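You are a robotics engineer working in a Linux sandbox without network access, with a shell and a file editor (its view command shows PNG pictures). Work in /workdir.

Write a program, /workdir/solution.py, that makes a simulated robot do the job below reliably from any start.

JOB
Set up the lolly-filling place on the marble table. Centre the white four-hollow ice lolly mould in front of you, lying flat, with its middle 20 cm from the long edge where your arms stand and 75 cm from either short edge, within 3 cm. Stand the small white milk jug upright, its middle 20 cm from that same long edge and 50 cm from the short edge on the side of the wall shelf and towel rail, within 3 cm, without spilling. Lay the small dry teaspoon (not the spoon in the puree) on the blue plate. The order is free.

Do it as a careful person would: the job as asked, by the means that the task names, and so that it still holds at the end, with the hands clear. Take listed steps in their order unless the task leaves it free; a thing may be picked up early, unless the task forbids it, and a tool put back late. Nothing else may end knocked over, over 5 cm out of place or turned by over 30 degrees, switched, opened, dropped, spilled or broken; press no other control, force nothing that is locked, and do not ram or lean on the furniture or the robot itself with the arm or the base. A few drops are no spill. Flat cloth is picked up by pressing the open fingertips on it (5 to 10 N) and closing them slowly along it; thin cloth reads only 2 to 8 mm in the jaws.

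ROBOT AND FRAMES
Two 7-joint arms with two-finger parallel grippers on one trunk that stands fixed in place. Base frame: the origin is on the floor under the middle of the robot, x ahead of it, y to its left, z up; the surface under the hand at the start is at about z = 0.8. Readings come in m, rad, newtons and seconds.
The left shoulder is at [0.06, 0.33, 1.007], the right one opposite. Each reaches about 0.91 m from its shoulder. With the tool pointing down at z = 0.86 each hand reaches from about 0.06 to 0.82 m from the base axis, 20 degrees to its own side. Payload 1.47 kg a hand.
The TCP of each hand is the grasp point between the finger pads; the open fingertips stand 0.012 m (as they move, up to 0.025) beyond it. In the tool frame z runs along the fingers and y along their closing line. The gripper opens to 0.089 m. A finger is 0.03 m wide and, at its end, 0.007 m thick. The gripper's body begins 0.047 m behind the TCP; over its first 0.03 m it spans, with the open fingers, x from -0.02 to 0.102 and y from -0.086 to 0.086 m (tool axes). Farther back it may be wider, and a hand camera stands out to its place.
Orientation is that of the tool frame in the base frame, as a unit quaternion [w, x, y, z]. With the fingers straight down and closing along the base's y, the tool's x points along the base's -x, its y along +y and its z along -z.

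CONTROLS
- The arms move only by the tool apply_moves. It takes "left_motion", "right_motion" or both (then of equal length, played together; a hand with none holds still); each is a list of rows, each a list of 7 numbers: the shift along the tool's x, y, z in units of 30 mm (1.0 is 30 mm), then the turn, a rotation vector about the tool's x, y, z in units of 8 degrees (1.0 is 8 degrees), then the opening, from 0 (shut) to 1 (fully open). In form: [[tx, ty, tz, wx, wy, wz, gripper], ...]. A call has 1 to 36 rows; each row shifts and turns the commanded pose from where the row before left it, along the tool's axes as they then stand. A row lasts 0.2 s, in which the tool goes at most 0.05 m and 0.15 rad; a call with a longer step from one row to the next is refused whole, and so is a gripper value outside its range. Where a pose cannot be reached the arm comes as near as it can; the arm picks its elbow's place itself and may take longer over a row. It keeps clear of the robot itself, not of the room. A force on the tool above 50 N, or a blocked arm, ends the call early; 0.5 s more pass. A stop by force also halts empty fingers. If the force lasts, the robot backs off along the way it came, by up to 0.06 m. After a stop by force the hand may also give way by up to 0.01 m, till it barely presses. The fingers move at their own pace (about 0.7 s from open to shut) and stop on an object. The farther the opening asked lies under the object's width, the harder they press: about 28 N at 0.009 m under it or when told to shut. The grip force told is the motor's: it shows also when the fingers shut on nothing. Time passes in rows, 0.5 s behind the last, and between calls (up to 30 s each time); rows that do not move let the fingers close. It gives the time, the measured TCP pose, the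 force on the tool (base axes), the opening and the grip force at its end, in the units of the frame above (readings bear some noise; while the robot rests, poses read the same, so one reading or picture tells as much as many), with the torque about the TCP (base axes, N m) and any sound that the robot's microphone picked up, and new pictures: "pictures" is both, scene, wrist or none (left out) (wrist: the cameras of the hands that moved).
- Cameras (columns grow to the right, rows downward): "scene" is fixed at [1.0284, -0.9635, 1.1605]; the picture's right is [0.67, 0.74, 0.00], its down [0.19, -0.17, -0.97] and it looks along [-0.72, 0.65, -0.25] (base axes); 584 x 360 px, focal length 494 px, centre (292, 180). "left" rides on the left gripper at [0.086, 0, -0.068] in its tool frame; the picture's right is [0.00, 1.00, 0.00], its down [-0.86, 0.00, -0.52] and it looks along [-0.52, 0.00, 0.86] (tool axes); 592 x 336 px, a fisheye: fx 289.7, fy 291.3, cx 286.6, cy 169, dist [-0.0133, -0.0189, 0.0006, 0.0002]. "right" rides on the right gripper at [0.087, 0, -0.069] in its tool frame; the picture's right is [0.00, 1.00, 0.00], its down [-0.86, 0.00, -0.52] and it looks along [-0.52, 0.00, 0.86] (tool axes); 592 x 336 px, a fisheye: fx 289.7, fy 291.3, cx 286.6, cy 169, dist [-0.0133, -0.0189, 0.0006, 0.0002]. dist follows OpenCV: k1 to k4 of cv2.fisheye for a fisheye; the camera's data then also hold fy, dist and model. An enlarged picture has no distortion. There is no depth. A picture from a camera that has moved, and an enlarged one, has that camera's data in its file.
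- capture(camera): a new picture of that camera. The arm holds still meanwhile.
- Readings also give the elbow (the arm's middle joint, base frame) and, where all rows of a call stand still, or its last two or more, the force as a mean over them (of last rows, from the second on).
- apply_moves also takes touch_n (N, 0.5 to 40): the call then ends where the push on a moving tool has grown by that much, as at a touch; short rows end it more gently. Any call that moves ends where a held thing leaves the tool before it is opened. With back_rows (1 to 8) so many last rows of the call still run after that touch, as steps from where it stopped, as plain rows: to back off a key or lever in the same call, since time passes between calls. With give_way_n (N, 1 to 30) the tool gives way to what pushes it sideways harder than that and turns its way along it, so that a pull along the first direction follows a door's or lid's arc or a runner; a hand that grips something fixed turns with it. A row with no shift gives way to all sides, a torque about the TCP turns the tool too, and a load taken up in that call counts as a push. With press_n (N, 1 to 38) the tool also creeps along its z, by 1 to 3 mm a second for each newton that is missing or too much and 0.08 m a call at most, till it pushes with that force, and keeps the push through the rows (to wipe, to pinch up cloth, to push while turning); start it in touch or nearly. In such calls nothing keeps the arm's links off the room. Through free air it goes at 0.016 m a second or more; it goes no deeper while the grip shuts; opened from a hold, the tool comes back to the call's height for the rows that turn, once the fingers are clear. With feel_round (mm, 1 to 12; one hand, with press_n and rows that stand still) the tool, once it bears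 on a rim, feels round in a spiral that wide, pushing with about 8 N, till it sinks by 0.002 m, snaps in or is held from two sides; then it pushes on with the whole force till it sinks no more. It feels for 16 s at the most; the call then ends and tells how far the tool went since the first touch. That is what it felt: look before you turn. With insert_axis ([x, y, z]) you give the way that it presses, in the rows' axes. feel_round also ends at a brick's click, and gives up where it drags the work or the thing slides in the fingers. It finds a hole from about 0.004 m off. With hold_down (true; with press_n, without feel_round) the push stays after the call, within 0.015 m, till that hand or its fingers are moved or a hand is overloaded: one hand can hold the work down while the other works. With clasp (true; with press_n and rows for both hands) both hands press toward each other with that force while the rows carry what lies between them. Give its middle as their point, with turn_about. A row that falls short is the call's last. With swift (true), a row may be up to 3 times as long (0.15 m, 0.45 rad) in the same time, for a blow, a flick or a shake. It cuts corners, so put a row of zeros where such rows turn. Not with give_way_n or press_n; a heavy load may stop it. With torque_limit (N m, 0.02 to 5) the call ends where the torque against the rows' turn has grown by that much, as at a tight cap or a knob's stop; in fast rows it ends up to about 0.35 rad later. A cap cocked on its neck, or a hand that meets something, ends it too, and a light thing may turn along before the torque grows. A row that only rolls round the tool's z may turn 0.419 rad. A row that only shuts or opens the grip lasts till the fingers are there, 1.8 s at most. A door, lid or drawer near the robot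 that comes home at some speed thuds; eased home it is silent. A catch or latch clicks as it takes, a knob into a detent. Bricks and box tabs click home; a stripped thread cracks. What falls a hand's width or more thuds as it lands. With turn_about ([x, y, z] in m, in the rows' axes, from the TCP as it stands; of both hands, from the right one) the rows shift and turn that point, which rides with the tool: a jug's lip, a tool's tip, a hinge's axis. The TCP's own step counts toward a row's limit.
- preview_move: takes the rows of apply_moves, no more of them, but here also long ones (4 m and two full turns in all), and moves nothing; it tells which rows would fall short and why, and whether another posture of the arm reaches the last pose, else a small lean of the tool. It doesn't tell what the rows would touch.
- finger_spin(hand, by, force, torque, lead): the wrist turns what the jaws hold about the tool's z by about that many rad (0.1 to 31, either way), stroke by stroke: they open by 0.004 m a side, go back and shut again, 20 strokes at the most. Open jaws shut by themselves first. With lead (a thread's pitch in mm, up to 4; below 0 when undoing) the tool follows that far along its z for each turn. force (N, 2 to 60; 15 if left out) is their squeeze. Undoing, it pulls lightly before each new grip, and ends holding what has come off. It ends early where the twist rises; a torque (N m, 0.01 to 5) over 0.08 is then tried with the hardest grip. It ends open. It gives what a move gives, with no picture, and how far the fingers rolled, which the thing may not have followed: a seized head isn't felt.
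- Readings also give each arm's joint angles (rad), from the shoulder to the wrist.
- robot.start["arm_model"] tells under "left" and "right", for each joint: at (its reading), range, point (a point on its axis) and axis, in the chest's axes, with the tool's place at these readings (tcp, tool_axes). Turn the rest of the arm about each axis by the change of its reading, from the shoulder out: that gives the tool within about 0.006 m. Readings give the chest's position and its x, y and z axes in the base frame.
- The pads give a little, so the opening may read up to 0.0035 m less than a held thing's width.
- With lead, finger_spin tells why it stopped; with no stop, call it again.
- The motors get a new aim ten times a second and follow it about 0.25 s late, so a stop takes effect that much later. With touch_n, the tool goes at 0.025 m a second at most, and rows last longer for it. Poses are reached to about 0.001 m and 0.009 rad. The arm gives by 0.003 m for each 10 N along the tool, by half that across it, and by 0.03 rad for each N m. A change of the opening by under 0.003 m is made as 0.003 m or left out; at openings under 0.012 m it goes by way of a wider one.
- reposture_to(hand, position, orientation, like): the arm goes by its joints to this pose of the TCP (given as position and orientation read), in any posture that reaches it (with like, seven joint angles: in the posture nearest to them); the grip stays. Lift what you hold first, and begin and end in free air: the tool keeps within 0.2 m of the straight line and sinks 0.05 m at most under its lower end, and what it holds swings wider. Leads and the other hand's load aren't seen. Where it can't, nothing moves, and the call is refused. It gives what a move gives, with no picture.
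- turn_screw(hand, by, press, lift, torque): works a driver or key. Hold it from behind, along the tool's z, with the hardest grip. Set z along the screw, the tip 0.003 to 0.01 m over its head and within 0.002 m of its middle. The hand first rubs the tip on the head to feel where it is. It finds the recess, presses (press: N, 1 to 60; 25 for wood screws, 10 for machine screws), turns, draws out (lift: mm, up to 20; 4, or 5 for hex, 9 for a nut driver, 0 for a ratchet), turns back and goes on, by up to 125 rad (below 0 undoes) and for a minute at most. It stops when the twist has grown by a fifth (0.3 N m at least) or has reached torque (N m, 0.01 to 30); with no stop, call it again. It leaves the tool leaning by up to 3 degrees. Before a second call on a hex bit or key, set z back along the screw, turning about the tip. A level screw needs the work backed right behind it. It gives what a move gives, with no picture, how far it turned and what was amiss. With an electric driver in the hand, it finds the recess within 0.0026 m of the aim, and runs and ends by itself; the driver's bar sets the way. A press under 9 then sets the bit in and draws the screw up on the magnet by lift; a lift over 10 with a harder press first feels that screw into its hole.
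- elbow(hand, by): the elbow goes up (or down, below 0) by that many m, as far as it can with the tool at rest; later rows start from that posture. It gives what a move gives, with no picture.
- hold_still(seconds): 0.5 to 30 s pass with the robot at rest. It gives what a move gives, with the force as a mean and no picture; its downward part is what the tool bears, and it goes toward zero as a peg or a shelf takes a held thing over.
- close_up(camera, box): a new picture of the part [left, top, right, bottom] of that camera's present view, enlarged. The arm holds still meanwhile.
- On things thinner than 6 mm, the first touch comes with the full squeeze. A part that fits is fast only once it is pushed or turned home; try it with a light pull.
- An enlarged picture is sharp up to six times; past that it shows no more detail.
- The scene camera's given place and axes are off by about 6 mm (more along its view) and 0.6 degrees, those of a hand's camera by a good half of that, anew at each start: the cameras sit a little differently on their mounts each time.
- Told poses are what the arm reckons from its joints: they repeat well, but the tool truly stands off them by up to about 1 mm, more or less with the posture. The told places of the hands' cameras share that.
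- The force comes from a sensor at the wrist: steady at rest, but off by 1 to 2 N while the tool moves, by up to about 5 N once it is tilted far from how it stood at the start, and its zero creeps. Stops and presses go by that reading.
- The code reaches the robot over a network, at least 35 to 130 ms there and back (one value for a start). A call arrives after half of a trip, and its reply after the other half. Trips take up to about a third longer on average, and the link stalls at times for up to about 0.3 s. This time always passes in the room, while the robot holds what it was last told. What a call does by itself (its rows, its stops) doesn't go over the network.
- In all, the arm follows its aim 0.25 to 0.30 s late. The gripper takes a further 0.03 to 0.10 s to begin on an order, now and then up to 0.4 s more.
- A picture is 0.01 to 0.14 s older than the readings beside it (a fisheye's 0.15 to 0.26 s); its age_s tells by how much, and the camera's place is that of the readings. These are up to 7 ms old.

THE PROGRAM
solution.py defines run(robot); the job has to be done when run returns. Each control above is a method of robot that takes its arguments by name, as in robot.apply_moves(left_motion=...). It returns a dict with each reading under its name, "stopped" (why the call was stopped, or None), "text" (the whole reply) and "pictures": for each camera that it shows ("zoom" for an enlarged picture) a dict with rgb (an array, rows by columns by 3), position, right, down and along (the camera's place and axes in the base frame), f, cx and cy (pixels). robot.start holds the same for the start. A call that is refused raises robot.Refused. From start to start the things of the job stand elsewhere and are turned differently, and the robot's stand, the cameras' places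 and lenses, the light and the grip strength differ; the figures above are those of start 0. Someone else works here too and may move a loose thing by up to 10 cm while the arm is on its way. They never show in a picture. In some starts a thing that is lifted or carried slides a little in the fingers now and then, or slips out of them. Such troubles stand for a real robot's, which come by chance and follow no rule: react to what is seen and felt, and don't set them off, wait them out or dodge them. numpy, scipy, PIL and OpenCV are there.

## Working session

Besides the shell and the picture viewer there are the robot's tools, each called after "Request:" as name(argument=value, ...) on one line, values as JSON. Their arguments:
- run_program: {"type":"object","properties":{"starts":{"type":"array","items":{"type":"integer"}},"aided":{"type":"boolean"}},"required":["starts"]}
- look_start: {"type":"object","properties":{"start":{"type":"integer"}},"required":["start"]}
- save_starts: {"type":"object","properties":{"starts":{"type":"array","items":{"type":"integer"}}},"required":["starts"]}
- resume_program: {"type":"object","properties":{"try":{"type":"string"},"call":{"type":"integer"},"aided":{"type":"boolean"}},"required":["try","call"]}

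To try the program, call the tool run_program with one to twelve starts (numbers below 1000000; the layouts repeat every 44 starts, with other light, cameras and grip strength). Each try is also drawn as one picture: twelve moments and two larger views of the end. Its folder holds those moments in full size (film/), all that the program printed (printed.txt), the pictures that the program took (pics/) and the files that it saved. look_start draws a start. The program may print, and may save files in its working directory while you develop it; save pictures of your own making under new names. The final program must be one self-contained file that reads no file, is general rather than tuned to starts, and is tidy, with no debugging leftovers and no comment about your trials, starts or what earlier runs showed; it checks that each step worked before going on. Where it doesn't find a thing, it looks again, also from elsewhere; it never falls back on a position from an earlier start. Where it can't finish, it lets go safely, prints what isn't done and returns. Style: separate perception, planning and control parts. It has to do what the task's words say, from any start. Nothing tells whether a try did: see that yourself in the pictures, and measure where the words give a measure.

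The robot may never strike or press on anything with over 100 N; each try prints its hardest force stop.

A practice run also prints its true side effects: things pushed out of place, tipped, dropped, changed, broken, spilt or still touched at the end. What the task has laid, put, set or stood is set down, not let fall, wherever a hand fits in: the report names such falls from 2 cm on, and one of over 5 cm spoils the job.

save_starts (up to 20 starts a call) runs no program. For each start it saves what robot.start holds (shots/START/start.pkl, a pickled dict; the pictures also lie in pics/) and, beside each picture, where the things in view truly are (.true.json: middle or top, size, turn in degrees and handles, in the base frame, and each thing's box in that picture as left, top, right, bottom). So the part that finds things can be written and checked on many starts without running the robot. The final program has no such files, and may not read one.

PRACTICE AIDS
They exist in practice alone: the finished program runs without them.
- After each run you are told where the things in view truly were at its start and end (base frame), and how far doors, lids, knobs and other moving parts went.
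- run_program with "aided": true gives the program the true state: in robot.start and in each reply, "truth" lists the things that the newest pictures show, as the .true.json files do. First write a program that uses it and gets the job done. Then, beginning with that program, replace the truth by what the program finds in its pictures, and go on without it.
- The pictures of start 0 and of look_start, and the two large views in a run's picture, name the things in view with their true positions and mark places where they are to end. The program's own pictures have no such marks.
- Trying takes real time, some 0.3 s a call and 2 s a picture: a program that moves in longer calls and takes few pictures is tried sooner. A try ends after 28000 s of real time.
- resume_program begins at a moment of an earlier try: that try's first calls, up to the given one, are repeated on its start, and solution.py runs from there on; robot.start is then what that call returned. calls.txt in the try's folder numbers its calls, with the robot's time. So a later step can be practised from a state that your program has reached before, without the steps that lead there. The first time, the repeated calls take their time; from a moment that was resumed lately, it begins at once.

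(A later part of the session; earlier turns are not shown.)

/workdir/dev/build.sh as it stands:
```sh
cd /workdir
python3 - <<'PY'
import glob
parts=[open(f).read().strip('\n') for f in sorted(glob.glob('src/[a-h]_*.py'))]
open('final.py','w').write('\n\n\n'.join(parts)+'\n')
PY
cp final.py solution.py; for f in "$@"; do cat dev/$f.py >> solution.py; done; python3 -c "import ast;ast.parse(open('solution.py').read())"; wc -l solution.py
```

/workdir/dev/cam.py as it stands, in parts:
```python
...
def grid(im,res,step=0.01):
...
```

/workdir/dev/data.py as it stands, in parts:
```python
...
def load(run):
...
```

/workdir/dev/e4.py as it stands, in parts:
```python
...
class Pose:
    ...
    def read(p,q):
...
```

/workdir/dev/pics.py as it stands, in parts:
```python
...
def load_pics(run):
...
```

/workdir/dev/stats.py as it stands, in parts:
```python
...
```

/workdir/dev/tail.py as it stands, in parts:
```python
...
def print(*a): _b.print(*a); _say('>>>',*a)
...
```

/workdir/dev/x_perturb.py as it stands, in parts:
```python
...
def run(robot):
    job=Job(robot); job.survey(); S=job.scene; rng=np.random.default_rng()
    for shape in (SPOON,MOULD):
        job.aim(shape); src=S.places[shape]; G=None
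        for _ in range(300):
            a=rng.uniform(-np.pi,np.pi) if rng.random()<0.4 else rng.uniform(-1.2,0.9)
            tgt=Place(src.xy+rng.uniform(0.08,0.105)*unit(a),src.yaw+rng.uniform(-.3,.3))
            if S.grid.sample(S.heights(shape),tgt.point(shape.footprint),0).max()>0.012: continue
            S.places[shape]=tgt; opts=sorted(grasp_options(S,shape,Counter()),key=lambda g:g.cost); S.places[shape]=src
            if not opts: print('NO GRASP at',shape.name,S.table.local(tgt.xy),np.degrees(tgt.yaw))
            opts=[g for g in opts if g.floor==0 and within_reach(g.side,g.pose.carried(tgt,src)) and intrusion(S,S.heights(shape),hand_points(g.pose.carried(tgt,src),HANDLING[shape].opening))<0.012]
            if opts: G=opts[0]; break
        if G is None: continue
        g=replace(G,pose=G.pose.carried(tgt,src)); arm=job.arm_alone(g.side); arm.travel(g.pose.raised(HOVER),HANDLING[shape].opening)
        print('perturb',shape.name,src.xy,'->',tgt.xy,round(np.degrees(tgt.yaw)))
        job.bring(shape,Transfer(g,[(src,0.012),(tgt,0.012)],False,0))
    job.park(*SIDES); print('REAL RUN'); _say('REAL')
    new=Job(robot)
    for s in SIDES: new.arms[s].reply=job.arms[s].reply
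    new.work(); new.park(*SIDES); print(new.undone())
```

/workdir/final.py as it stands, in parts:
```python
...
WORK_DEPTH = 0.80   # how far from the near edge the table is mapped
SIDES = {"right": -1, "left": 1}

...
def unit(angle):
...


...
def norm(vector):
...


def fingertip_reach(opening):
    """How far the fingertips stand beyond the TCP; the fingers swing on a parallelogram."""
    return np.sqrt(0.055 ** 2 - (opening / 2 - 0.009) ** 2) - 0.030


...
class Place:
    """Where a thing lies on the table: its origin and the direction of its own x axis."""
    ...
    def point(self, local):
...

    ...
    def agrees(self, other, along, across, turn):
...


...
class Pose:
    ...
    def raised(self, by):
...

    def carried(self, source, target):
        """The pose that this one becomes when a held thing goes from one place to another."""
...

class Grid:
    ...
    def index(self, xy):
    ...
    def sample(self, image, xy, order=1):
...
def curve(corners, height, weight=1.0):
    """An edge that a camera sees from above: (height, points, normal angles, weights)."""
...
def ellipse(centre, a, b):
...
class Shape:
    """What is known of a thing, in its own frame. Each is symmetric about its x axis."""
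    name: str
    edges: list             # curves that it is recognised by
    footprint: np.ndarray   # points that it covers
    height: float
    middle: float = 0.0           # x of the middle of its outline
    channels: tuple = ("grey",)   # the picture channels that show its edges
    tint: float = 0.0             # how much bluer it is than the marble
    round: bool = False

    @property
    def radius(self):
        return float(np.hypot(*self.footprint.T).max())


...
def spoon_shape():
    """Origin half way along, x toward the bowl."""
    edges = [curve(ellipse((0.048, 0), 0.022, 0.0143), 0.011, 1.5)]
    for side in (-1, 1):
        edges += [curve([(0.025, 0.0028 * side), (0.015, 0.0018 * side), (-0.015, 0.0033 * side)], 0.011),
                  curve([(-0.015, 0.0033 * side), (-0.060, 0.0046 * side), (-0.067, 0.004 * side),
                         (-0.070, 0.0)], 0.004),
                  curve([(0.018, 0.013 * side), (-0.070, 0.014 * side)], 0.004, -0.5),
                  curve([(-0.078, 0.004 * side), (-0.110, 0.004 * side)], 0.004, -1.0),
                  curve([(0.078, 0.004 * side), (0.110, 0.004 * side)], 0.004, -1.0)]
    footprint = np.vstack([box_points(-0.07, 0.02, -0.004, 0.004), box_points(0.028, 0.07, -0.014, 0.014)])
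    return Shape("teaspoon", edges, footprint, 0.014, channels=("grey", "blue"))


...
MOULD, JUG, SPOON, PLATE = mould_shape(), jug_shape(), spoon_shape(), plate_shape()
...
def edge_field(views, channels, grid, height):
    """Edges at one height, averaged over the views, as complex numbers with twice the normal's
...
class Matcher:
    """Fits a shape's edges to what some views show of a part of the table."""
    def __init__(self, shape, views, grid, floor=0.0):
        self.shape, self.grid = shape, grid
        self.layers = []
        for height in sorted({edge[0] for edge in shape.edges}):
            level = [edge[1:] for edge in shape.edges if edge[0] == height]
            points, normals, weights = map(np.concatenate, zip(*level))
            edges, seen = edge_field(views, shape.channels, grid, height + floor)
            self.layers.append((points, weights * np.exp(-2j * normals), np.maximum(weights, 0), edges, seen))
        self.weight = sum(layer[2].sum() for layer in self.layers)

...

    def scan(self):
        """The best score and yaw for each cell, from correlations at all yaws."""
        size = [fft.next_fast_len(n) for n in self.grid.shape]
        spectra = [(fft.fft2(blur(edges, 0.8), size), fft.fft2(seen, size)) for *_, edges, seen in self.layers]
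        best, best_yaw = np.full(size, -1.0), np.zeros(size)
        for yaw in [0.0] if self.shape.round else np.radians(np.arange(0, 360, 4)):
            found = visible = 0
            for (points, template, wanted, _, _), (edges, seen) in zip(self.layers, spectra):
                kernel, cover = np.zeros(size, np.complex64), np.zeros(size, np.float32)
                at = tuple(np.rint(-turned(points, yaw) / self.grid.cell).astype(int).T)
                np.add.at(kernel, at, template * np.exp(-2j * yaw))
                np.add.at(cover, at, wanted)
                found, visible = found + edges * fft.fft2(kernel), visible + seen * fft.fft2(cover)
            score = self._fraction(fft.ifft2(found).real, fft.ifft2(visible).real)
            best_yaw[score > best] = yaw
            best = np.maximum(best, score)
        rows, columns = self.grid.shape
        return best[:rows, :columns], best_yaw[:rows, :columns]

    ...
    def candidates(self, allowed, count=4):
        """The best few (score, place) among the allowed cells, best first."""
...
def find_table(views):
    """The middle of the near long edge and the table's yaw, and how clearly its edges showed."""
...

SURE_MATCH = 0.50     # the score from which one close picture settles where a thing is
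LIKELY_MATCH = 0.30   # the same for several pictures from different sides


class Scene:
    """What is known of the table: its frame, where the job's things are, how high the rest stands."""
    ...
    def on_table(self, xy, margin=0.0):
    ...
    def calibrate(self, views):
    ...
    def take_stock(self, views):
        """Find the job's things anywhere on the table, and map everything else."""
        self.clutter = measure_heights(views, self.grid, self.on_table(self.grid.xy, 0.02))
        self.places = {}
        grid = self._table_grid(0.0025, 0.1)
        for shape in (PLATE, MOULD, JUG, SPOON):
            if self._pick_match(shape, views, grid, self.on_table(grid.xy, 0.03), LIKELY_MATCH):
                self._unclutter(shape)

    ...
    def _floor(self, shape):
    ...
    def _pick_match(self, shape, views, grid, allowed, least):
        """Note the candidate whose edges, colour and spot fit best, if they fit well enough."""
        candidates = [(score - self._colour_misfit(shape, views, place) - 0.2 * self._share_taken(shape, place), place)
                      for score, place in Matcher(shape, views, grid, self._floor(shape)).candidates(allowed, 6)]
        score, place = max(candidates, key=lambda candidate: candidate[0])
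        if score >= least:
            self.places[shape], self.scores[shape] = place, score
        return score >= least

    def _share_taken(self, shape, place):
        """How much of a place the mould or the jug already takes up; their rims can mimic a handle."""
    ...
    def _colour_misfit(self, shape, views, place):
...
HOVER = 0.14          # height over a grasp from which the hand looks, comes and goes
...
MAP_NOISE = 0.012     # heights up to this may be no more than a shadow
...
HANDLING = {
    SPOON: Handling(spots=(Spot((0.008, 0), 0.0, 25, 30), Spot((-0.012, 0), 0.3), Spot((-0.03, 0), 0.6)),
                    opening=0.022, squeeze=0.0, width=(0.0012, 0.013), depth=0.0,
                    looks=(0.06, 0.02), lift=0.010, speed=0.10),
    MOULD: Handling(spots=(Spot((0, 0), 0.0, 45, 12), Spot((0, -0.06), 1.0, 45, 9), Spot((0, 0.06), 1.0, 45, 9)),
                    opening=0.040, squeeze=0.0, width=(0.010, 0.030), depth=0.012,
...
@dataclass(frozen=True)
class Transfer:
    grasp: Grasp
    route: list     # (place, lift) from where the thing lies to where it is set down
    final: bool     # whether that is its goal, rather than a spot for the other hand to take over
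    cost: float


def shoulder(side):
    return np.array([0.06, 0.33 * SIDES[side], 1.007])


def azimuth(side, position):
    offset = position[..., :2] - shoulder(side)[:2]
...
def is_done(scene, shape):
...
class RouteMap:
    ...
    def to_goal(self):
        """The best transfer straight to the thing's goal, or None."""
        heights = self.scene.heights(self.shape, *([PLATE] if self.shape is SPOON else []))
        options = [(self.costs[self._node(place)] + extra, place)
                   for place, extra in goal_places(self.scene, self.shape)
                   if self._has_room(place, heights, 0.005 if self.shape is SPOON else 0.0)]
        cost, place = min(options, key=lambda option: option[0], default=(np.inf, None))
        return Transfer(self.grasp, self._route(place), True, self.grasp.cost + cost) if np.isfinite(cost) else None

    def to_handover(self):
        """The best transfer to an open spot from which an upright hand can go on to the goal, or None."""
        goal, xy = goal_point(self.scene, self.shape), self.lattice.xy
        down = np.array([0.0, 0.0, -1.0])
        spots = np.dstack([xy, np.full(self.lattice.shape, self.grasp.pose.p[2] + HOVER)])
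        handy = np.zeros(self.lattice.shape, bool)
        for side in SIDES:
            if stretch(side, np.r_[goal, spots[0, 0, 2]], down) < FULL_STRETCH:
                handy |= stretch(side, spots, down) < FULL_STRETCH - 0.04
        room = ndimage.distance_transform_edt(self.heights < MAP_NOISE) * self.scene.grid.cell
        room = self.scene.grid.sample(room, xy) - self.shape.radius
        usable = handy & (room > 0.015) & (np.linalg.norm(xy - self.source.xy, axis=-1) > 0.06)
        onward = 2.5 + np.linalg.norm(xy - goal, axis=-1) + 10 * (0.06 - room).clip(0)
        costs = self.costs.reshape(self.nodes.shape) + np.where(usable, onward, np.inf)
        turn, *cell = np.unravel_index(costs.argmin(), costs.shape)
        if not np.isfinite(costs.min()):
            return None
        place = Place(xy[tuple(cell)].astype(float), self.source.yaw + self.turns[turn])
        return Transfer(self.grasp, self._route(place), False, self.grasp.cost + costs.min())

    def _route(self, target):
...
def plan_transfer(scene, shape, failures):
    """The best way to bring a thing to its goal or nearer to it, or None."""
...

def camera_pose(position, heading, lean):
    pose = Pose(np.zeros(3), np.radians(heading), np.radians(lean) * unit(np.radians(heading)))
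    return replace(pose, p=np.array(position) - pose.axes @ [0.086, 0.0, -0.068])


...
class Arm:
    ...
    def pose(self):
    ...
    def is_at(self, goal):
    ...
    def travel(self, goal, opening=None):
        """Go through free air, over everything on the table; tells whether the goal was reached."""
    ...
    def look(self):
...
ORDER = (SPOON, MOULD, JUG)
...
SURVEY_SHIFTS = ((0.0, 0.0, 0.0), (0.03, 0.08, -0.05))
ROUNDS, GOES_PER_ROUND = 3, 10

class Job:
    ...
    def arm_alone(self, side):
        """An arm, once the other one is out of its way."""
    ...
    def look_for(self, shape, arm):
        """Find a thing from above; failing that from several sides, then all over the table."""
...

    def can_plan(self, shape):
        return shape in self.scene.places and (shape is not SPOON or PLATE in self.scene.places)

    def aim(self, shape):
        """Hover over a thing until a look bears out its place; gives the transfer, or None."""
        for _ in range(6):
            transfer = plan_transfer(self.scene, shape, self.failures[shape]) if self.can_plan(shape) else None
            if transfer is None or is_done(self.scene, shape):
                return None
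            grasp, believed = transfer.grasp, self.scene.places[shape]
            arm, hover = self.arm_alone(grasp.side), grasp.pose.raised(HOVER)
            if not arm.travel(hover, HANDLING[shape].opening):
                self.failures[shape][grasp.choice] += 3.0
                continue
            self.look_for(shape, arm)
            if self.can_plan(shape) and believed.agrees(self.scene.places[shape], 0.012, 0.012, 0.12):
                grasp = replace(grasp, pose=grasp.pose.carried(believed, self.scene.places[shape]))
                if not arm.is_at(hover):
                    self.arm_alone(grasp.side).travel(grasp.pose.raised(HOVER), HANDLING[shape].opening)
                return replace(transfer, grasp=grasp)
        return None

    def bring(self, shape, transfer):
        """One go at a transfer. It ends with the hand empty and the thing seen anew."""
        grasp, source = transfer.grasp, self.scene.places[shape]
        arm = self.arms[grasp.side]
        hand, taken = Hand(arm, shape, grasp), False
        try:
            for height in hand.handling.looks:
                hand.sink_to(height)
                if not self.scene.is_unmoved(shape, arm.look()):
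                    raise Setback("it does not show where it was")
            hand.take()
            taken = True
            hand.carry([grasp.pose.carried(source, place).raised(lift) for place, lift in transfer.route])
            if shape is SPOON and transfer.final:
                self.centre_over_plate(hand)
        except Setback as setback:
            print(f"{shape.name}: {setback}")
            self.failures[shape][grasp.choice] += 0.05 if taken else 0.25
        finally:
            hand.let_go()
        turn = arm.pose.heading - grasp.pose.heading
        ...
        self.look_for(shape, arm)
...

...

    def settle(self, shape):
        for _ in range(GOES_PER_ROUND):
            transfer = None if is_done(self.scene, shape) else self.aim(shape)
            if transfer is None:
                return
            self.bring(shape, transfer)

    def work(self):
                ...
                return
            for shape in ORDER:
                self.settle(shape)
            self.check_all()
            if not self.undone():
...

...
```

```bash
cd /workdir && cat > dev/t17.py <<'EOF'
import pickle,numpy as np
np.set_printoptions(precision=2,suppress=True,linewidth=200)
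D=pickle.load(open('/tmp/b1.pkl','rb'))+pickle.load(open('/tmp/b2.pkl','rb'))
def true(d):
    if d['run'].endswith('98') and d['n']>=38: return np.hypot(*(d['xy']-[.653,-.376]))<.012 and abs(d['yaw']+1.7)<.4
    return d['d']<0.008 and d['dy']<0.2
for d in D:
    d['t']=true(d); e,sn=d['e'],d['sn']; n=len(e)
    half=[e[:n//2].sum()/max(sn[:n//2].sum(),.35*n),e[n//2:].sum()/max(sn[n//2:].sum(),.35*n)]
    d['h']=min(half); d['seen']=sn.mean()
for k in (1,3,4,12):
    T=[d for d in D if d['k']==k and d['t'] and d['ok']]; F=[d for d in D if d['k']==k and not d['t'] and d['d']>0.02 or (d['k']==k and d['run'].endswith('98') and d['n']>60 and not d['t'])]
    print('views',k,len(T),len(F))
    if not T: continue
    for key in ('s','b','h','seen'):
        print('  ',key,'true',np.percentile([d[key] for d in T],[0,2,10,50,100]),'false',np.percentile([d[key] for d in F],[50,90,98,100]))
    for name,f in (('min(s,b+.1)',lambda d:min(d['s'],d['b']+.1)),('min(s,b+.2)',lambda d:min(d['s'],d['b']+.2)),('min(s,h+.2)',lambda d:min(d['s'],d['h']+.2)),('min(s,h+.3)',lambda d:min(d['s'],d['h']+.3))):
        print('  ',name,'true',np.percentile([f(d)-d['col'] for d in T],[0,2,10,50,100]),'false',np.percentile([f(d)-d['col'] for d in F],[50,90,98,100]))
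    print('   weakest true',[(d['run'][5:],d['n'],round(d['s'],2),round(d['b'],2),round(float(d['h']),2),round(float(d['seen']),2),d['fl']) for d in sorted(T,key=lambda d:d['b'])[:8]])
    print('   top false',[(d['run'][5:],d['n'],round(d['s'],2),round(d['b'],2),round(float(d['h']),2),np.round(d['xy'],2).tolist(),round(float(d['col']),2)) for d in sorted(F,key=lambda d:-min(d['s'],d['b']+.1))[:8]])
EOF
python3 dev/t17.py
```

```text
views 1 230 764
   s true [0.39 0.5  0.6  0.71 0.86] false [0.41 0.52 0.57 0.61]
   b true [0.   0.   0.36 0.64 0.8 ] false [0.18 0.58 0.65 0.72]
   h true [-0.02  0.    0.11  0.54  0.77] false [0.   0.45 0.56 0.69]
   seen true [0.   0.   0.43 1.   1.  ] false [0.57 1.   1.   1.  ]
   min(s,b+.1) true [0.1  0.1  0.46 0.71 0.84] false [0.26 0.42 0.46 0.52]
   min(s,b+.2) true [0.2  0.2  0.52 0.71 0.86] false [0.34 0.43 0.5  0.56]
   min(s,h+.2) true [0.18 0.2  0.31 0.69 0.86] false [0.2  0.4  0.44 0.52]
   min(s,h+.3) true [0.28 0.3  0.41 0.71 0.86] false [0.3  0.41 0.46 0.52]
   weakest true [('010_start10', 17, np.float64(0.5), 0.0, 0.0, 0.0, 0.0), ('010_start10', 17, np.float64(0.5), 0.0, 0.0, 0.0, 0.0), ('010_start10', 17, np.float64(0.5), 0.0, 0.0, 0.0, 0.0), ('010_start10', 21, np.float64(0.59), 0.0, 0.0, 0.0, 0.007), ('010_start10', 21, np.float64(0.57), 0.0, 0.0, 0.0, 0.007), ('014_start54', 40, np.float64(0.48), 0.0, 0.0, 0.0, 0.007), ('014_start65', 46, np.float64(0.39), 0.0, 0.0, 0.0, 0.0), ('015_start89', 37, np.float64(0.49), 0.0, 0.0, 0.0, 0.007)]
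   top false [('015_start50', 16, np.float64(0.52), 0.44, 0.16, [0.71, -0.05], 0.0), ('015_start98', 106, np.float64(0.55), 0.42, 0.38, [0.6, -0.66], 0.32), ('014_start46', 36, np.float64(0.52), 0.63, 0.33, [0.66, -0.15], 0.0), ('015_start98', 84, np.float64(0.51), 0.41, 0.41, [0.61, -0.66], 0.32), ('015_start98', 39, np.float64(0.51), 0.48, 0.35, [0.61, -0.32], 0.0), ('015_start49', 16, np.float64(0.51), 0.54, 0.03, [0.78, -0.21], 0.0), ('015_start98', 43, np.float64(0.5), 0.54, 0.24, [0.68, -0.31], 0.0), ('015_start49', 16, np.float64(0.5), 0.55, 0.03, [0.78, -0.21], 0.0)]
views 3 14 32
   s true [0.42 0.42 0.43 0.71 0.74] false [0.37 0.5  0.51 0.51]
   b true [0.38 0.38 0.38 0.67 0.69] false [0.29 0.43 0.53 0.63]
   h true [0.23 0.24 0.29 0.57 0.58] false [0.12 0.37 0.49 0.6 ]
   seen true [1. 1. 1. 1. 1.] false [1. 1. 1. 1.]
   min(s,b+.1) true [0.42 0.42 0.43 0.71 0.73] false [0.31 0.38 0.41 0.42]
   min(s,b+.2) true [0.42 0.42 0.43 0.71 0.74] false [0.34 0.41 0.43 0.43]
   min(s,h+.2) true [0.42 0.42 0.42 0.71 0.73] false [0.27 0.35 0.39 0.4 ]
   min(s,h+.3) true [0.42 0.42 0.43 0.71 0.74] false [0.3  0.37 0.4  0.41]
   weakest true [('015_start98', 47, np.float64(0.46), 0.38, 0.23, 1.0, 0.0), ('015_start98', 55, np.float64(0.42), 0.38, 0.29, 1.0, 0.0), ('015_start98', 55, np.float64(0.42), 0.38, 0.29, 1.0, 0.0), ('015_start98', 42, np.float64(0.47), 0.39, 0.37, 1.0, 0.0), ('015_start98', 47, np.float64(0.45), 0.42, 0.4, 1.0, 0.0), ('015_start98', 19, np.float64(0.74), 0.63, 0.47, 1.0, 0.0), ('014_start54', 36, np.float64(0.73), 0.67, 0.58, 1.0, 0.0), ('014_start54', 36, np.float64(0.73), 0.67, 0.57, 1.0, 0.0)]
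   top false [('015_start98', 42, np.float64(0.42), 0.37, 0.06, [0.69, -0.31], 0.0), ('015_start98', 42, np.float64(0.41), 0.3, 0.19, [0.66, -0.35], 0.0), ('015_start98', 61, np.float64(0.4), 0.33, 0.28, [0.82, -0.55], 0.0), ('015_start98', 47, np.float64(0.38), 0.43, 0.08, [0.68, -0.31], 0.0), ('015_start98', 55, np.float64(0.37), 0.43, 0.1, [0.68, -0.31], 0.0), ('015_start98', 55, np.float64(0.37), 0.46, 0.15, [0.73, -0.26], 0.0), ('015_start98', 42, np.float64(0.37), 0.35, 0.35, [0.66, -0.42], 0.07), ('015_start98', 47, np.float64(0.36), 0.46, 0.39, [0.65, -0.47], 0.0)]
views 4 52 147
   s true [0.48 0.56 0.62 0.7  0.82] false [0.34 0.37 0.4  0.49]
   b true [0.53 0.53 0.57 0.64 0.71] false [0.12 0.17 0.55 0.65]
   h true [0.35 0.49 0.53 0.6  0.69] false [0.   0.08 0.49 0.57]
   seen true [1. 1. 1. 1. 1.] false [1. 1. 1. 1.]
   min(s,b+.1) true [0.48 0.56 0.62 0.7  0.81] false [0.22 0.26 0.35 0.4 ]
   min(s,b+.2) true [0.48 0.56 0.62 0.7  0.82] false [0.32 0.35 0.38 0.4 ]
   min(s,h+.2) true [0.48 0.56 0.62 0.7  0.82] false [0.2  0.28 0.35 0.4 ]
   min(s,h+.3) true [0.48 0.56 0.62 0.7  0.82] false [0.3  0.35 0.38 0.4 ]
   weakest true [('010_start13', 34, np.float64(0.7), 0.53, 0.52, 1.0, 0.007), ('010_start13', 34, np.float64(0.7), 0.53, 0.52, 1.0, 0.007), ('015_start67', 54, np.float64(0.6), 0.55, 0.51, 1.0, 0.007), ('013_start18', 30, np.float64(0.6), 0.56, 0.55, 1.0, 0.007), ('013_start18', 30, np.float64(0.6), 0.56, 0.55, 1.0, 0.007), ('010_start7', 38, np.float64(0.66), 0.57, 0.49, 1.0, 0.007), ('010_start1', 33, np.float64(0.72), 0.58, 0.53, 1.0, 0.007), ('010_start1', 33, np.float64(0.72), 0.58, 0.53, 1.0, 0.007)]
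   top false [('015_start98', 131, np.float64(0.49), 0.43, 0.34, [0.62, -0.66], 0.23), ('015_start98', 131, np.float64(0.46), 0.46, 0.42, [0.6, -0.65], 0.18), ('014_start75', 58, np.float64(0.4), 0.55, 0.51, [0.47, 0.39], 0.0), ('015_start98', 131, np.float64(0.39), 0.41, 0.4, [0.6, -0.67], 0.01), ('014_start65', 45, np.float64(0.35), 0.65, 0.57, [0.77, -0.22], 0.0), ('015_start50', 54, np.float64(0.35), 0.54, 0.52, [0.43, 0.35], 0.0), ('014_start65', 45, np.float64(0.38), 0.25, 0.02, [0.9, -0.26], 0.0), ('013_start25', 30, np.float64(0.35), 0.55, 0.4, [0.42, 0.22], 0.0)]
views 12 56 304
   s true [0.5  0.56 0.58 0.64 0.76] false [0.43 0.48 0.51 0.55]
   b true [0.52 0.53 0.58 0.65 0.74] false [0.26 0.37 0.52 0.59]
   h true [0.35 0.4  0.42 0.51 0.67] false [0.16 0.33 0.44 0.55]
   seen true [1. 1. 1. 1. 1.] false [1. 1. 1. 1.]
   min(s,b+.1) true [0.5  0.56 0.58 0.64 0.76] false [0.19 0.34 0.43 0.52]
   min(s,b+.2) true [0.5  0.56 0.58 0.64 0.76] false [0.2  0.4  0.43 0.52]
   min(s,h+.2) true [0.5  0.55 0.58 0.64 0.76] false [0.16 0.32 0.42 0.49]
   min(s,h+.3) true [0.5  0.56 0.58 0.64 0.76] false [0.2  0.39 0.43 0.51]
   weakest true [('015_start67', 32, np.float64(0.5), 0.52, 0.46, 1.0, 0.0), ('015_start49', 32, np.float64(0.62), 0.53, 0.35, 1.0, 0.0), ('013_start18', 42, np.float64(0.59), 0.53, 0.52, 1.0, 0.007), ('013_start19', 42, np.float64(0.64), 0.57, 0.55, 1.0, 0.007), ('013_start20', 42, np.float64(0.62), 0.58, 0.55, 1.0, 0.007), ('014_start65', 32, np.float64(0.56), 0.58, 0.41, 1.0, 0.0), ('013_start15', 46, np.float64(0.61), 0.58, 0.56, 1.0, 0.007), ('013_start24', 46, np.float64(0.66), 0.58, 0.53, 1.0, 0.007)]
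   top false [('014_start75', 12, np.float64(0.55), 0.52, 0.49, [1.06, 0.51], 1.12), ('014_start46', 32, np.float64(0.53), 0.52, 0.47, [1.06, 0.52], 1.07), ('015_start98', 171, np.float64(0.52), 0.44, 0.21, [1.08, -0.69], 0.0), ('014_start46', 12, np.float64(0.52), 0.52, 0.46, [1.06, 0.52], 1.07), ('014_start74', 29, np.float64(0.51), 0.52, 0.44, [1.06, 0.51], 1.03), ('014_start65', 12, np.float64(0.51), 0.59, 0.55, [1.06, 0.52], 1.02), ('015_start98', 171, np.float64(0.49), 0.51, 0.42, [0.63, -0.37], 0.0), ('014_start75', 32, np.float64(0.49), 0.51, 0.41, [1.06, 0.51], 1.03)]
```

```bash
cd /workdir && cat dev/t13.py; python3 dev/stats.py runs/010_* runs/013_* runs/014_* runs/015_start{49,50,57,67,89} | grep -v "False"; grep -h "^PLAN teaspoon" runs/013_*/trace.txt | cut -c1-200 | head -40
```

```text
exec(open('/workdir/dev/pics.py').read())
import time,copy,sys
def scene_of(run):
    V=load_pics(run)[:12]; T,c=find_table(V); Scene(T).calibrate(V); S=Scene(find_table(V)[0]); S.take_stock(V); return S
rng=np.random.default_rng(0)
for run in sys.argv[1:]:
    S=scene_of('/workdir/runs/'+run); base=dict(S.places)
    for shape in (SPOON,MOULD,JUG,PLATE):
        out=[]
        for a in np.radians(np.arange(0,360,30)):
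            S.places=dict(base)
            if shape in (MOULD,JUG): S.places[SPOON]=Place(base[PLATE].xy,0.)
            if shape is JUG: S.places[MOULD]=next(goal_places(S,MOULD))[0]
            P=Place(base[shape].xy+0.1*unit(a),base[shape].yaw+rng.uniform(-.3,.3))
            pts=P.point(shape.footprint)
            if S.grid.sample(S.heights(shape),pts,0).max()>0.012: tag='x'
            else: tag=''
            S.places[shape]=P
            t=time.time(); T=plan_transfer(S,SPOON if shape is PLATE else shape,Counter())
            out.append(f"{np.degrees(a):.0f}{tag}:"+('NONE' if T is None else f"{T.grasp.side[0]}{np.degrees(turned(T.grasp.pose.lean,-T.grasp.pose.heading)).round().astype(int).tolist()}{'F' if T.final else 'h'}{max(l for _,l in T.route)*1000:.0f}"))
        print(run,shape.name,' '.join(out),flush=True)
('jug', 1, '') 64 score min/med 0.6 0.7 margin min 0.15 rival max 0.54
('jug', 4, '') 32 score min/med 0.57 0.65 margin min 0.26 rival max 0.34
('jug', 12, '') 42 score min/med 0.56 0.62 margin min 0.16 rival max 0.47
('jug', 12, 're') 12 score min/med 0.61 0.64 margin min 0.2 rival max 0.43
('mould', 1, '') 95 score min/med 0.54 0.64 margin min 0.08 rival max 0.56
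('mould', 3, '') 2 score min/med 0.64 0.65 margin min 0.16 rival max 0.5
('mould', 4, '') 32 score min/med 0.56 0.64 margin min 0.13 rival max 0.54
('mould', 12, '') 42 score min/med 0.55 0.6 margin min 0.14 rival max 0.48
('mould', 12, 're') 12 score min/med 0.61 0.63 margin min 0.14 rival max 0.49
('plate', 1, '') 61 score min/med 0.57 0.91 margin min 0.32 rival max 0.52
('plate', 4, '') 32 score min/med 0.83 0.91 margin min 0.83 rival max 0.0
('plate', 12, '') 42 score min/med 0.87 0.93 margin min 0.18 rival max 0.77
('plate', 12, 're') 12 score min/med 0.86 0.92 margin min 0.18 rival max 0.75
('teaspoon', 1, '') 129 score min/med 0.5 0.72 margin min 0.04 rival max 0.6
('teaspoon', 3, '') 2 score min/med 0.69 0.71 margin min 0.69 rival max 0.0
('teaspoon', 4, '') 32 score min/med 0.48 0.7 margin min 0.13 rival max 0.4
('teaspoon', 12, '') 42 score min/med 0.52 0.64 margin min 0.06 rival max 0.55
('teaspoon', 12, 're') 12 score min/med 0.58 0.62 margin min 0.11 rival max 0.49
PLAN teaspoon (('right', 3.141592653589793), (0.008, 0), array([0., 0.]), 'floor', 0.0, 0.07, False, 3.98, array([ 0.4201, -0.0885]), -195, np.float64(0.019999999999999997))
PLAN teaspoon (('left', 3.141592653589793), (0.008, 0), array([0., 0.]), 'floor', 0.0, 0.03, True, 1.39, array([0.4316, 0.38  ]), 165, np.float64(0.03000000000000002))
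PLAN teaspoon (('right', 3.141592653589793), (0.008, 0), array([0., 0.]), 'floor', 0.0, 0.07, True, 2.33, array([0.3804, 0.2808]), -194, np.float64(0.03000000000000002))
PLAN teaspoon (('left', 0.0), (0.008, 0), array([25.,  6.]), 'floor', 0.0, 1.07, True, 3.31, array([0.3816, 0.3794]), 1, np.float64(0.03))
PLAN teaspoon (('right', 3.141592653589793), (0.008, 0), array([20., -0.]), 'floor', 0.0, 0.46, True, 2.69, array([0.3816, 0.3794]), -138, np.float64(0.03))
PLAN teaspoon (('right', 3.141592653589793), (0.008, 0), array([0., 0.]), 'floor', 0.0, 0.07, False, 4.0, array([ 0.4191, -0.1372]), -195, np.float64(0.010000000000000021))
PLAN teaspoon (('left', 3.141592653589793), (0.008, 0), array([0., 0.]), 'floor', 0.0, 0.03, True, 1.39, array([0.4296, 0.3288]), 195, np.float64(0.03000000000000002))
PLAN teaspoon (('right', 3.141592653589793), (0.008, 0), array([0., 0.]), 'floor', 0.0, 0.07, True, 2.33, array([0.3794, 0.2805]), -179, np.float64(0.03000000000000002))
PLAN teaspoon (('left', 0.0), (0.008, 0), array([25.,  6.]), 'floor', 0.0, 1.07, True, 3.33, array([0.3802, 0.3774]), -15, np.float64(0.03))
PLAN teaspoon (('left', 0.0), (0.008, 0), array([25.,  6.]), 'floor', 0.0, 1.07, True, 3.37, array([0.3817, 0.3773]), -15, np.float64(0.03))
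PLAN teaspoon (('left', 0.0), (0.008, 0), array([25.,  6.]), 'floor', 0.0, 1.07, True, 3.27, array([0.3813, 0.3808]), 1, np.float64(0.03))
PLAN teaspoon (('right', 3.141592653589793), (0.008, 0), array([0., 0.]), 'floor', 0.0, 0.08, True, 2.37, array([0.4298, 0.2278]), -195, np.float64(0.03000000000000002))
PLAN teaspoon (('left', 0.0), (0.008, 0), array([25., -0.]), 'floor', 0.0, 0.55, True, 2.92, array([0.3819, 0.4297]), -15, np.float64(0.030000000000000006))
PLAN teaspoon (('left', 0.0), (0.008, 0), array([ 5., -0.]), 'floor', 0.0, 0.17, True, 1.99, array([0.3819, 0.4297]), -14, np.float64(0.03))
PLAN teaspoon (('right', 3.141592653589793), (0.008, 0), array([0., 0.]), 'floor', 0.0, 0.08, True, 2.28, array([0.4301, 0.2312]), -194, np.float64(0.03000000000000002))
PLAN teaspoon (('left', 0.0), (0.008, 0), array([25.,  6.]), 'floor', 0.0, 1.07, True, 3.24, array([0.3824, 0.3809]), 1, np.float64(0.03))
```

```bash
cd /workdir && cp -r src /tmp/src_v15 && cp final.py /workdir/dev/final_v15.py.txt && python3 - <<'EOF'
import re
def sub(f,a,b):
    s=open(f).read(); assert s.count(a)==1,(f,a,s.count(a)); open(f,'w').write(s.replace(a,b))
B,C,E,F,H=('src/b_shapes.py','src/c_perc.py','src/e_scene.py','src/f_plan.py','src/h_job.py')
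sub(B,'''    tint: float = 0.0             # how much bluer it is than the marble
''','''    tint: float = 0.0             # how much bluer it is than the marble
    telltale: tuple = None        # the one of its edges that look-alikes lack
''')
sub(B,'''    edges = [curve(ellipse((0.048, 0), 0.022, 0.0143), 0.011, 1.5)]
''','''    bowl = curve(ellipse((0.048, 0), 0.022, 0.0143), 0.011, 1.5)
    edges = [bowl]
''')
sub(B,'''channels=("grey", "blue"))''','''channels=("grey", "blue"), telltale=bowl)''')
sub(C,'''        self.layers = []
''','''        self.fields, self.layers = {}, []
''')
sub(C,'''            edges, seen = edge_field(views, shape.channels, grid, height + floor)
''','''            edges, seen = self.fields[height] = edge_field(views, shape.channels, grid, height + floor)
''')
sub(C,'''    def scan(self):
''','''    def ceiling(self, place):
        """The most that a match can be trusted, by its telltale edge; hidden parts of that count half."""
        if self.shape.telltale is None:
            return 1.0
        height, points, normals, _ = self.shape.telltale
        edges, seen = (self.grid.sample(image, place.point(points)) for image in self.fields[height])
        return 0.1 + float(np.mean((edges * np.exp(-2j * (normals + place.yaw))).real + 0.33 * (1 - seen)))

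    def scan(self):
''')
sub(E,'''SURE_MATCH = 0.50     # the score from which one close picture settles where a thing is
LIKELY_MATCH = 0.30   # the same for several pictures from different sides
''','''SURE_MATCH = 0.50       # the score from which one close picture settles where a thing is
LIKELY_MATCH = 0.40     # the same for several pictures from different sides
POSSIBLE_MATCH = 0.30   # the same for the best match on the whole table
''')
sub(E,'''        for shape in (PLATE, MOULD, JUG, SPOON):
            if self._pick_match(shape, views, grid, self.on_table(grid.xy, 0.03), LIKELY_MATCH):
''','''        distance = np.min([np.linalg.norm(grid.xy - shoulder(side)[:2], axis=-1) for side in SIDES], axis=0)
        allowed = self.on_table(grid.xy, 0.03) & (distance < ARM_REACH)
        for shape in (PLATE, MOULD, JUG, SPOON):
            if self._pick_match(shape, views, grid, allowed, POSSIBLE_MATCH):
''')
sub(E,'''"""Find the job's things anywhere on the table, and map everything else."""''','''"""Find the job's things anywhere within reach, and map everything else on the table."""''')
sub(E,'''        candidates = [(score - self._colour_misfit(shape, views, place) - 0.2 * self._share_taken(shape, place), place)
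                      for score, place in Matcher(shape, views, grid, self._floor(shape)).candidates(allowed, 6)]
''','''        matcher, candidates = Matcher(shape, views, grid, self._floor(shape)), []
        for score, place in matcher.candidates(allowed, 6):
            doubt = self._colour_misfit(shape, views, place) + 0.2 * self._share_taken(shape, place)
            candidates.append((min(score, matcher.ceiling(place)) - doubt, place))
''')
sub(F,'''def shoulder(side):
    return np.array([0.06, 0.33 * SIDES[side], 1.007])


''','')
sub('src/a_head.py','''def fingertip_reach(opening):''','''def shoulder(side):
    return np.array([0.06, 0.33 * SIDES[side], 1.007])


def fingertip_reach(opening):''')
sub('src/a_head.py','''SIDES = {''','''ARM_REACH = 0.91
SIDES = {''')
sub(F,'''class Transfer:
    grasp: Grasp
''','''class Transfer:
    shape: Shape
    grasp: Grasp
''')
sub(F,'''        return Transfer(self.grasp, self._route(place), True, self.grasp.cost + cost) if np.isfinite(cost) else None
''','''        return self._transfer(place, True, cost) if np.isfinite(cost) else None
''')
sub(F,'''        return Transfer(self.grasp, self._route(place), False, self.grasp.cost + costs.min())
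''','''        return self._transfer(place, False, costs.min())

    def _transfer(self, target, final, cost):
        return Transfer(self.shape, self.grasp, self._route(target), final, self.grasp.cost + cost)
''')
sub(F,'''def camera_pose(''','''def goes_over_things(scene, transfer):
    """Whether a transfer passes over something that the thing is neither lying on nor meant for."""
    heights = scene.heights(transfer.shape, PLATE)
    under = [scene.grid.sample(heights, place.point(transfer.shape.footprint), 0).max() for place, _ in transfer.route]
    return max(under) > max(under[0], MAP_NOISE)


def plan_next(scene, shapes, failures):
    """The transfer to do next, or None. A thing that has no clear way waits for those that have."""
    first = None
    for shape in shapes:
        transfer = plan_transfer(scene, shape, failures[shape])
        if transfer and not goes_over_things(scene, transfer):
            return transfer
        first = first or transfer
    return first


def camera_pose(''')
s=open(H).read()
a=s.index('    def can_plan(self, shape):'); b=s.index('    def bring(self')
s=s[:a]+'''    def can_plan(self, shape):
        return shape in self.scene.places and (shape is not SPOON or PLATE in self.scene.places)

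    def aim(self, transfer):
        """Hover over a thing and look. Gives the transfer with its grasp set right, or None if it must
        be planned anew."""
        shape, grasp, believed = transfer.shape, transfer.grasp, self.scene.places[transfer.shape]
        arm, hover = self.arm_alone(grasp.side), grasp.pose.raised(HOVER)
        if not arm.travel(hover, HANDLING[shape].opening):
            self.failures[shape][grasp.choice] += 3.0
            return None
        self.look_for(shape, arm)
        if not self.can_plan(shape) or not believed.agrees(self.scene.places[shape], 0.012, 0.012, 0.12):
            return None
        grasp = replace(grasp, pose=grasp.pose.carried(believed, self.scene.places[shape]))
        if not arm.is_at(hover):
            self.arm_alone(grasp.side).travel(grasp.pose.raised(HOVER), HANDLING[shape].opening)
        return replace(transfer, grasp=grasp)

'''+s[b:]
open(H,'w').write(s)
sub(H,'''    def bring(self, shape, transfer):''','''    def bring(self, transfer):''')
sub(H,'''        grasp, source = transfer.grasp, self.scene.places[shape]
''','''        shape, grasp, source = transfer.shape, transfer.grasp, self.scene.places[transfer.shape]
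''')
sub(H,'''    def settle(self, shape):
        for _ in range(GOES_PER_ROUND):
            transfer = None if is_done(self.scene, shape) else self.aim(shape)
            if transfer is None:
                return
            self.bring(shape, transfer)
''','''    def move_things(self):
        """Do one transfer after another, until each thing is in place or has had its goes."""
        goes = Counter()
        while True:
            shapes = [shape for shape in ORDER
                      if goes[shape] < GOES_PER_ROUND and self.can_plan(shape) and not is_done(self.scene, shape)]
            transfer = plan_next(self.scene, shapes, self.failures)
            if transfer is None:
                return
            goes[transfer.shape] += 1
            transfer = self.aim(transfer)
            if transfer is not None:
                self.bring(transfer)
''')
sub(H,'''            for shape in ORDER:
                self.settle(shape)
''','''            self.move_things()
''')
sub(H,'ROUNDS, GOES_PER_ROUND = 3, 10','ROUNDS, GOES_PER_ROUND = 3, 12')
EOF
cat > dev/t18.py <<'EOF'
exec(open('/workdir/dev/pics.py').read())
import sys,os
def scene_of(run):
    V=load_pics(run)[:12]; T,c=find_table(V); Scene(T).calibrate(V); S=Scene(find_table(V)[0]); S.take_stock(V); return S
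def simulate(S,dyn):
    log=[]; F={s:Counter() for s in (SPOON,MOULD,JUG)}
    for _ in range(9):
        sh=[s for s in (SPOON,MOULD,JUG) if not is_done(S,s)]
        if not sh: break
        T=plan_next(S,sh,F) if dyn else next((t for t in (plan_transfer(S,s,F[s]) for s in sh) if t),None)
        if T is None: log.append('NONE'); break
        h=S.heights(T.shape,PLATE); u=[(S.grid.sample(h,p.point(T.shape.footprint),0)>MAP_NOISE).mean() for p,_ in T.route]
        log.append(T.shape.name[0]+T.grasp.side[0]+('F' if T.final else 'h')+(f'!{max(u):.2f}' if goes_over_things(S,T) else ''))
        S.places[T.shape]=T.route[-1][0]
    return ' '.join(log)
rng=np.random.default_rng(int(sys.argv[1]))
for run in sys.argv[2:]:
    S=scene_of('/workdir/runs/'+run); base=dict(S.places)
    print(run,{s.name:round(S.scores[s],2) for s in S.places},simulate(S,True),flush=True)
    for k in range(6):
        S.places=dict(base); tag=''
        for shape in ((SPOON,),(SPOON,),(SPOON,),(MOULD,),(SPOON,MOULD),(MOULD,SPOON))[k]:
            for _ in range(100):
                a=rng.uniform(-np.pi,np.pi); P=Place(base[shape].xy+rng.uniform(.06,.1)*unit(a),base[shape].yaw+rng.uniform(-.3,.3))
                if S.grid.sample(S.heights(shape),P.point(shape.footprint),0).max()<=0.012: S.places[shape]=P; tag+=f'{shape.name[0]}{np.degrees(a):.0f} '; break
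        st=dict(S.places); a=simulate(S,True); b=''
        if '!' in a or not a.startswith('t') or 'NONE' in a: S.places=dict(st); b=' | fixed: '+simulate(S,False)
        print('   ',tag,':',a,b,flush=True)
EOF
export OMP_NUM_THREADS=1; (timeout 560 python3 dev/t18.py 1 010_start{1,10,4,6,7,8} > /tmp/a1.txt 2>&1 & timeout 560 python3 dev/t18.py 2 013_start{11,14,15,16,17,18} > /tmp/a2.txt 2>&1; wait); cat /tmp/a1.txt /tmp/a2.txt
```

```text
010_start1 {'plate': np.float64(0.96), 'mould': np.float64(0.61), 'jug': np.float64(0.64), 'teaspoon': np.float64(0.62)} trh tlF mrF jrF
    t4  : trF mrF jrF 
    t-17  : trF mrF jrF 
    t-107  : trh tlF mrF jrF 
    m166  : trh tlF mrF jrF 
    t6 m-166  : trF mrF jrF 
    m-158 t33  : mrF trF jrF  | fixed: trF!0.07 mrF jrF
010_start10 {'plate': np.float64(0.95), 'mould': np.float64(0.63), 'jug': np.float64(0.64), 'teaspoon': np.float64(0.65)} trh tlF mrF jrF
    t3  : trF mrF jrF 
    t-111  : trh tlF mrF jrF 
    t-81  : trF mrF jrF 
    m167  : trh tlF mrF jrF 
    t-92 m-121  : mrF trF jrF  | fixed: trF!0.87 mrF jrF
    m-178 t81  : trF mrF jrF 
010_start4 {'plate': np.float64(0.91), 'mould': np.float64(0.61), 'jug': np.float64(0.63), 'teaspoon': np.float64(0.68)} trh tlF mrF jrF
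    t71  : trF mrF jrF 
    t31  : trF mrF jrF 
    t68  : trh tlF mrF jrF 
    m-4  : trh tlF mrF jrF 
    t2 m167  : trF mlF jrF 
    m146 t38  : trF mlF jrF 
010_start6 {'plate': np.float64(0.96), 'mould': np.float64(0.61), 'jug': np.float64(0.65), 'teaspoon': np.float64(0.68)} trh tlF mrF jrF
    t25  : trh tlF mrF jrF 
    t78  : trh tlF mrF jrF 
    t13  : trh tlF mrF jrF 
    m163  : trh tlF mlF jrF 
    t36 m-102  : mrF trF jrF  | fixed: trF!1.00 mrF jrF
    m167 t135  : tlF mlF jrF 
010_start7 {'plate': np.float64(0.95), 'mould': np.float64(0.62), 'jug': np.float64(0.62), 'teaspoon': np.float64(0.6)} tlF mlF jlF
    t47  : tlF mlF jlF 
    t61  : tlF mlF jlF 
    t52  : tlF mlF jlF 
    m168  : tlF mlF jlF 
    t43 m161  : tlF mlF jlF 
    m-156 t8  : trh tlF mlF jlF 
010_start8 {'plate': np.float64(0.9), 'mould': np.float64(0.6), 'jug': np.float64(0.61), 'teaspoon': np.float64(0.66)} trh tlF mrF jrF
    t44  : trF mrF jrF 
    t48  : trh tlF mrF jrF 
    t-107  : trh tlF mrF jrF 
    m160  : trh tlF mlF jrF 
    t41 m175  : trF mlF jrF 
    m-147 t82  : mrF trh tlF jrF  | fixed: trh!1.00 tlF mrF jrF
013_start11 {'plate': np.float64(0.93), 'mould': np.float64(0.58), 'jug': np.float64(0.6), 'teaspoon': np.float64(0.66)} trh tlF mlF jrF
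    t57  : trF mlF jrF 
    t48  : trh tlF mlF jrF 
    t4  : trh tlF mlF jrF 
    m-144  : mlF trh tlF jrF  | fixed: trh!0.05 tlF mlF jrF
    t43 m-175  : trh tlF mlF jrF 
    m173 t8  : trF mlF jrF 
013_start14 {'plate': np.float64(0.89), 'mould': np.float64(0.6), 'jug': np.float64(0.61), 'teaspoon': np.float64(0.64)} trF mrF jrF
    t41  : trh tlF mrF jrF 
    t23  : trF mrF jrF 
    t21  : trF mrF jrF 
    m-179  : trF mlF jrF 
    t-110 m167  : trh tlF mlF jrF 
    m170 t84  : trh tlF mlF jrF 
013_start15 {'plate': np.float64(0.91), 'mould': np.float64(0.56), 'jug': np.float64(0.56), 'teaspoon': np.float64(0.58)} tlF mlF jrF
    t-92  : trh tlF mlF jrF 
    t-97  : trh tlF mlF jrF 
    t-51  : trh tlF mlF jrF 
    m-164  : tlF mlF jrF 
    t-92 m-123  : mlF trh tlF jrF  | fixed: trh!0.02 tlF mlF jrF
    m-159 t-22  : trh tlF mlF jrF 
013_start16 {'plate': np.float64(0.94), 'mould': np.float64(0.61), 'jug': np.float64(0.57), 'teaspoon': np.float64(0.66)} trh tlF mrF jrF
    t37  : trF mrF jrF 
    t19  : trF mrF jrF 
    t57  : trh tlF mrF jrF 
    m-147  : trh tlF mrF jrF 
    t69 m168  : trF mlF jrF 
    m-175 t17  : trF mlF jrF 
013_start17 {'plate': np.float64(0.9), 'mould': np.float64(0.61), 'jug': np.float64(0.6), 'teaspoon': np.float64(0.65)} trF mrF jrF
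    t-92  : trh tlF mrF jrF 
    t8  : trh tlF mrF jrF 
    t68  : trF mrF jrF 
    m179  : trF mlF jrF 
    t-87 m-101  : mrF trh tlF jrF  | fixed: trh!0.85 tlF mrF jrF
    m153 t-86  : trF mlF jrF 
013_start18 {'plate': np.float64(0.87), 'mould': np.float64(0.58), 'jug': np.float64(0.56), 'teaspoon': np.float64(0.58)} tlF mlF jrF
    t25  : trh tlF mlF jrF 
    t52  : trh tlF mlF jrF 
    t-33  : trh tlF mlF jrF 
    m179  : tlF mlF jrF 
    t6 m-174  : trh tlF mlF jrF 
    m-164 t15  : trh tlF mlF jrF 
```

```bash
cd /workdir && python3 - <<'EOF'
s=open('dev/x_perturb.py').read()
s=s.replace("job.aim(shape); src","job.aim(plan_transfer(S,shape,Counter())); src").replace("job.bring(shape,Transfer(g,","job.bring(Transfer(shape,g,")
open('dev/x_perturb.py','w').write(s)
EOF
cat dev/x_shift.py dev/x_resurvey.py; bash dev/build.sh tail; grep -n -E "26[0-9]\.[0-9]|27[0-9]\.[0-9]" runs/015_start98/calls.txt | cut -c1-160 | head -20; awk 'length>120' final.py
```

```text
SURVEY_SHIFTS=SURVEY_SHIFTS[::-1]

_w=Job.work
def _work(s):
    _w(s); _say('RESURVEY'); s.survey()
Job.work=_work
1332 solution.py
98:98 260.1 s apply_moves
99:99 262.6 s apply_moves
100:100 265.3 s apply_moves
101:101 267.1 s apply_moves
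102:102 269.8 s apply_moves
103:103 269.9 s capture
104:104 275.9 s apply_moves
105:105 276.0 s capture
106:106 279.4 s apply_moves
107:107 279.6 s capture
```

Request:
resume_program(try="015_start98", call=102, aided=true)

```text
start 98: the program ran to its end; ended at 1467 s after 469 calls; force stops 0; side effects: none; picture: runs/016_start98/film.png
truly, at the start (base frame, m): milk jug middle [0.4, -0.468, 0.85], turned -90.0 degrees; marble table top [0.7, -0.05, 0.8], turned -90.0 degrees; teaspoon middle [0.75, -0.3, 0.807], turned -90.0 degrees; dessert plate top [0.48, 0.23, 0.806], turned -90.0 degrees; ice lolly mould middle [0.704, -0.122, 0.813], turned -137.0 degrees; side plate middle [0.48, 0.23, 0.81], turned -90.0 degrees; spoon middle [0.719, 0.146, 0.857], turned -50.0 degrees; bowl middle [0.752, 0.107, 0.837], turned -90.0 degrees; cutlery drawer middle [0.507, 0.245, 0.698], slid to 0.0 (shut 0.0, open 0.34)
truly, at the end (base frame, m): milk jug middle [0.476, -0.313, 0.85], turned -89.0 degrees; marble table top [0.7, -0.05, 0.8], turned -90.0 degrees; teaspoon middle [0.635, -0.369, 0.818], turned -76.0 degrees; dessert plate top [0.48, 0.23, 0.806], turned -90.0 degrees; ice lolly mould middle [0.464, -0.053, 0.813], turned -90.0 degrees; banana middle [0.6, 0.58, 0.819], turned -78.0 degrees; dial middle [0.62, 0.42, 0.848], turned to 0.0 degrees (shut 0.0, open 355.0); lolly stick middle [0.614, -0.435, 0.821], turned -87.0 degrees; lolly stick middle [0.618, -0.435, 0.823], turned -86.0 degrees; kitchen timer middle [0.62, 0.42, 0.817], turned -102.0 degrees
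truly, parts that move: cutlery drawer slides from 0 (shut) to 340 (open) mm: 0 at the start, 0 to 0 on the way, 0 at the end; dial turns from 0 (shut) to 355 (open) degrees: 0 at the start, 0 to 0 on the way, 0 at the end; linen drawer slides from 0 (shut) to 340 (open) mm: 0 at the start, 0 to 0 on the way, 0 at the end; kitchen scale tare button slides from 0 (shut) to 2 (open) mm: -0 at the start, -0 to -0 on the way, -0 at the end
teaspoon: not made out from above, looking from other sides
teaspoon: not made out from above, looking from other sides
teaspoon: not made out from above, looking from other sides
teaspoon: it does not show where it was
teaspoon: not made out from above, looking from other sides
teaspoon: not made out from above, looking from other sides
teaspoon: not made out from above, looking from other sides
teaspoon: not made out from above, looking from other sides
teaspoon: it does not show where it was
teaspoon: not made out from above, looking from other sides
Not done: the teaspoon is not on the blue plate.
```

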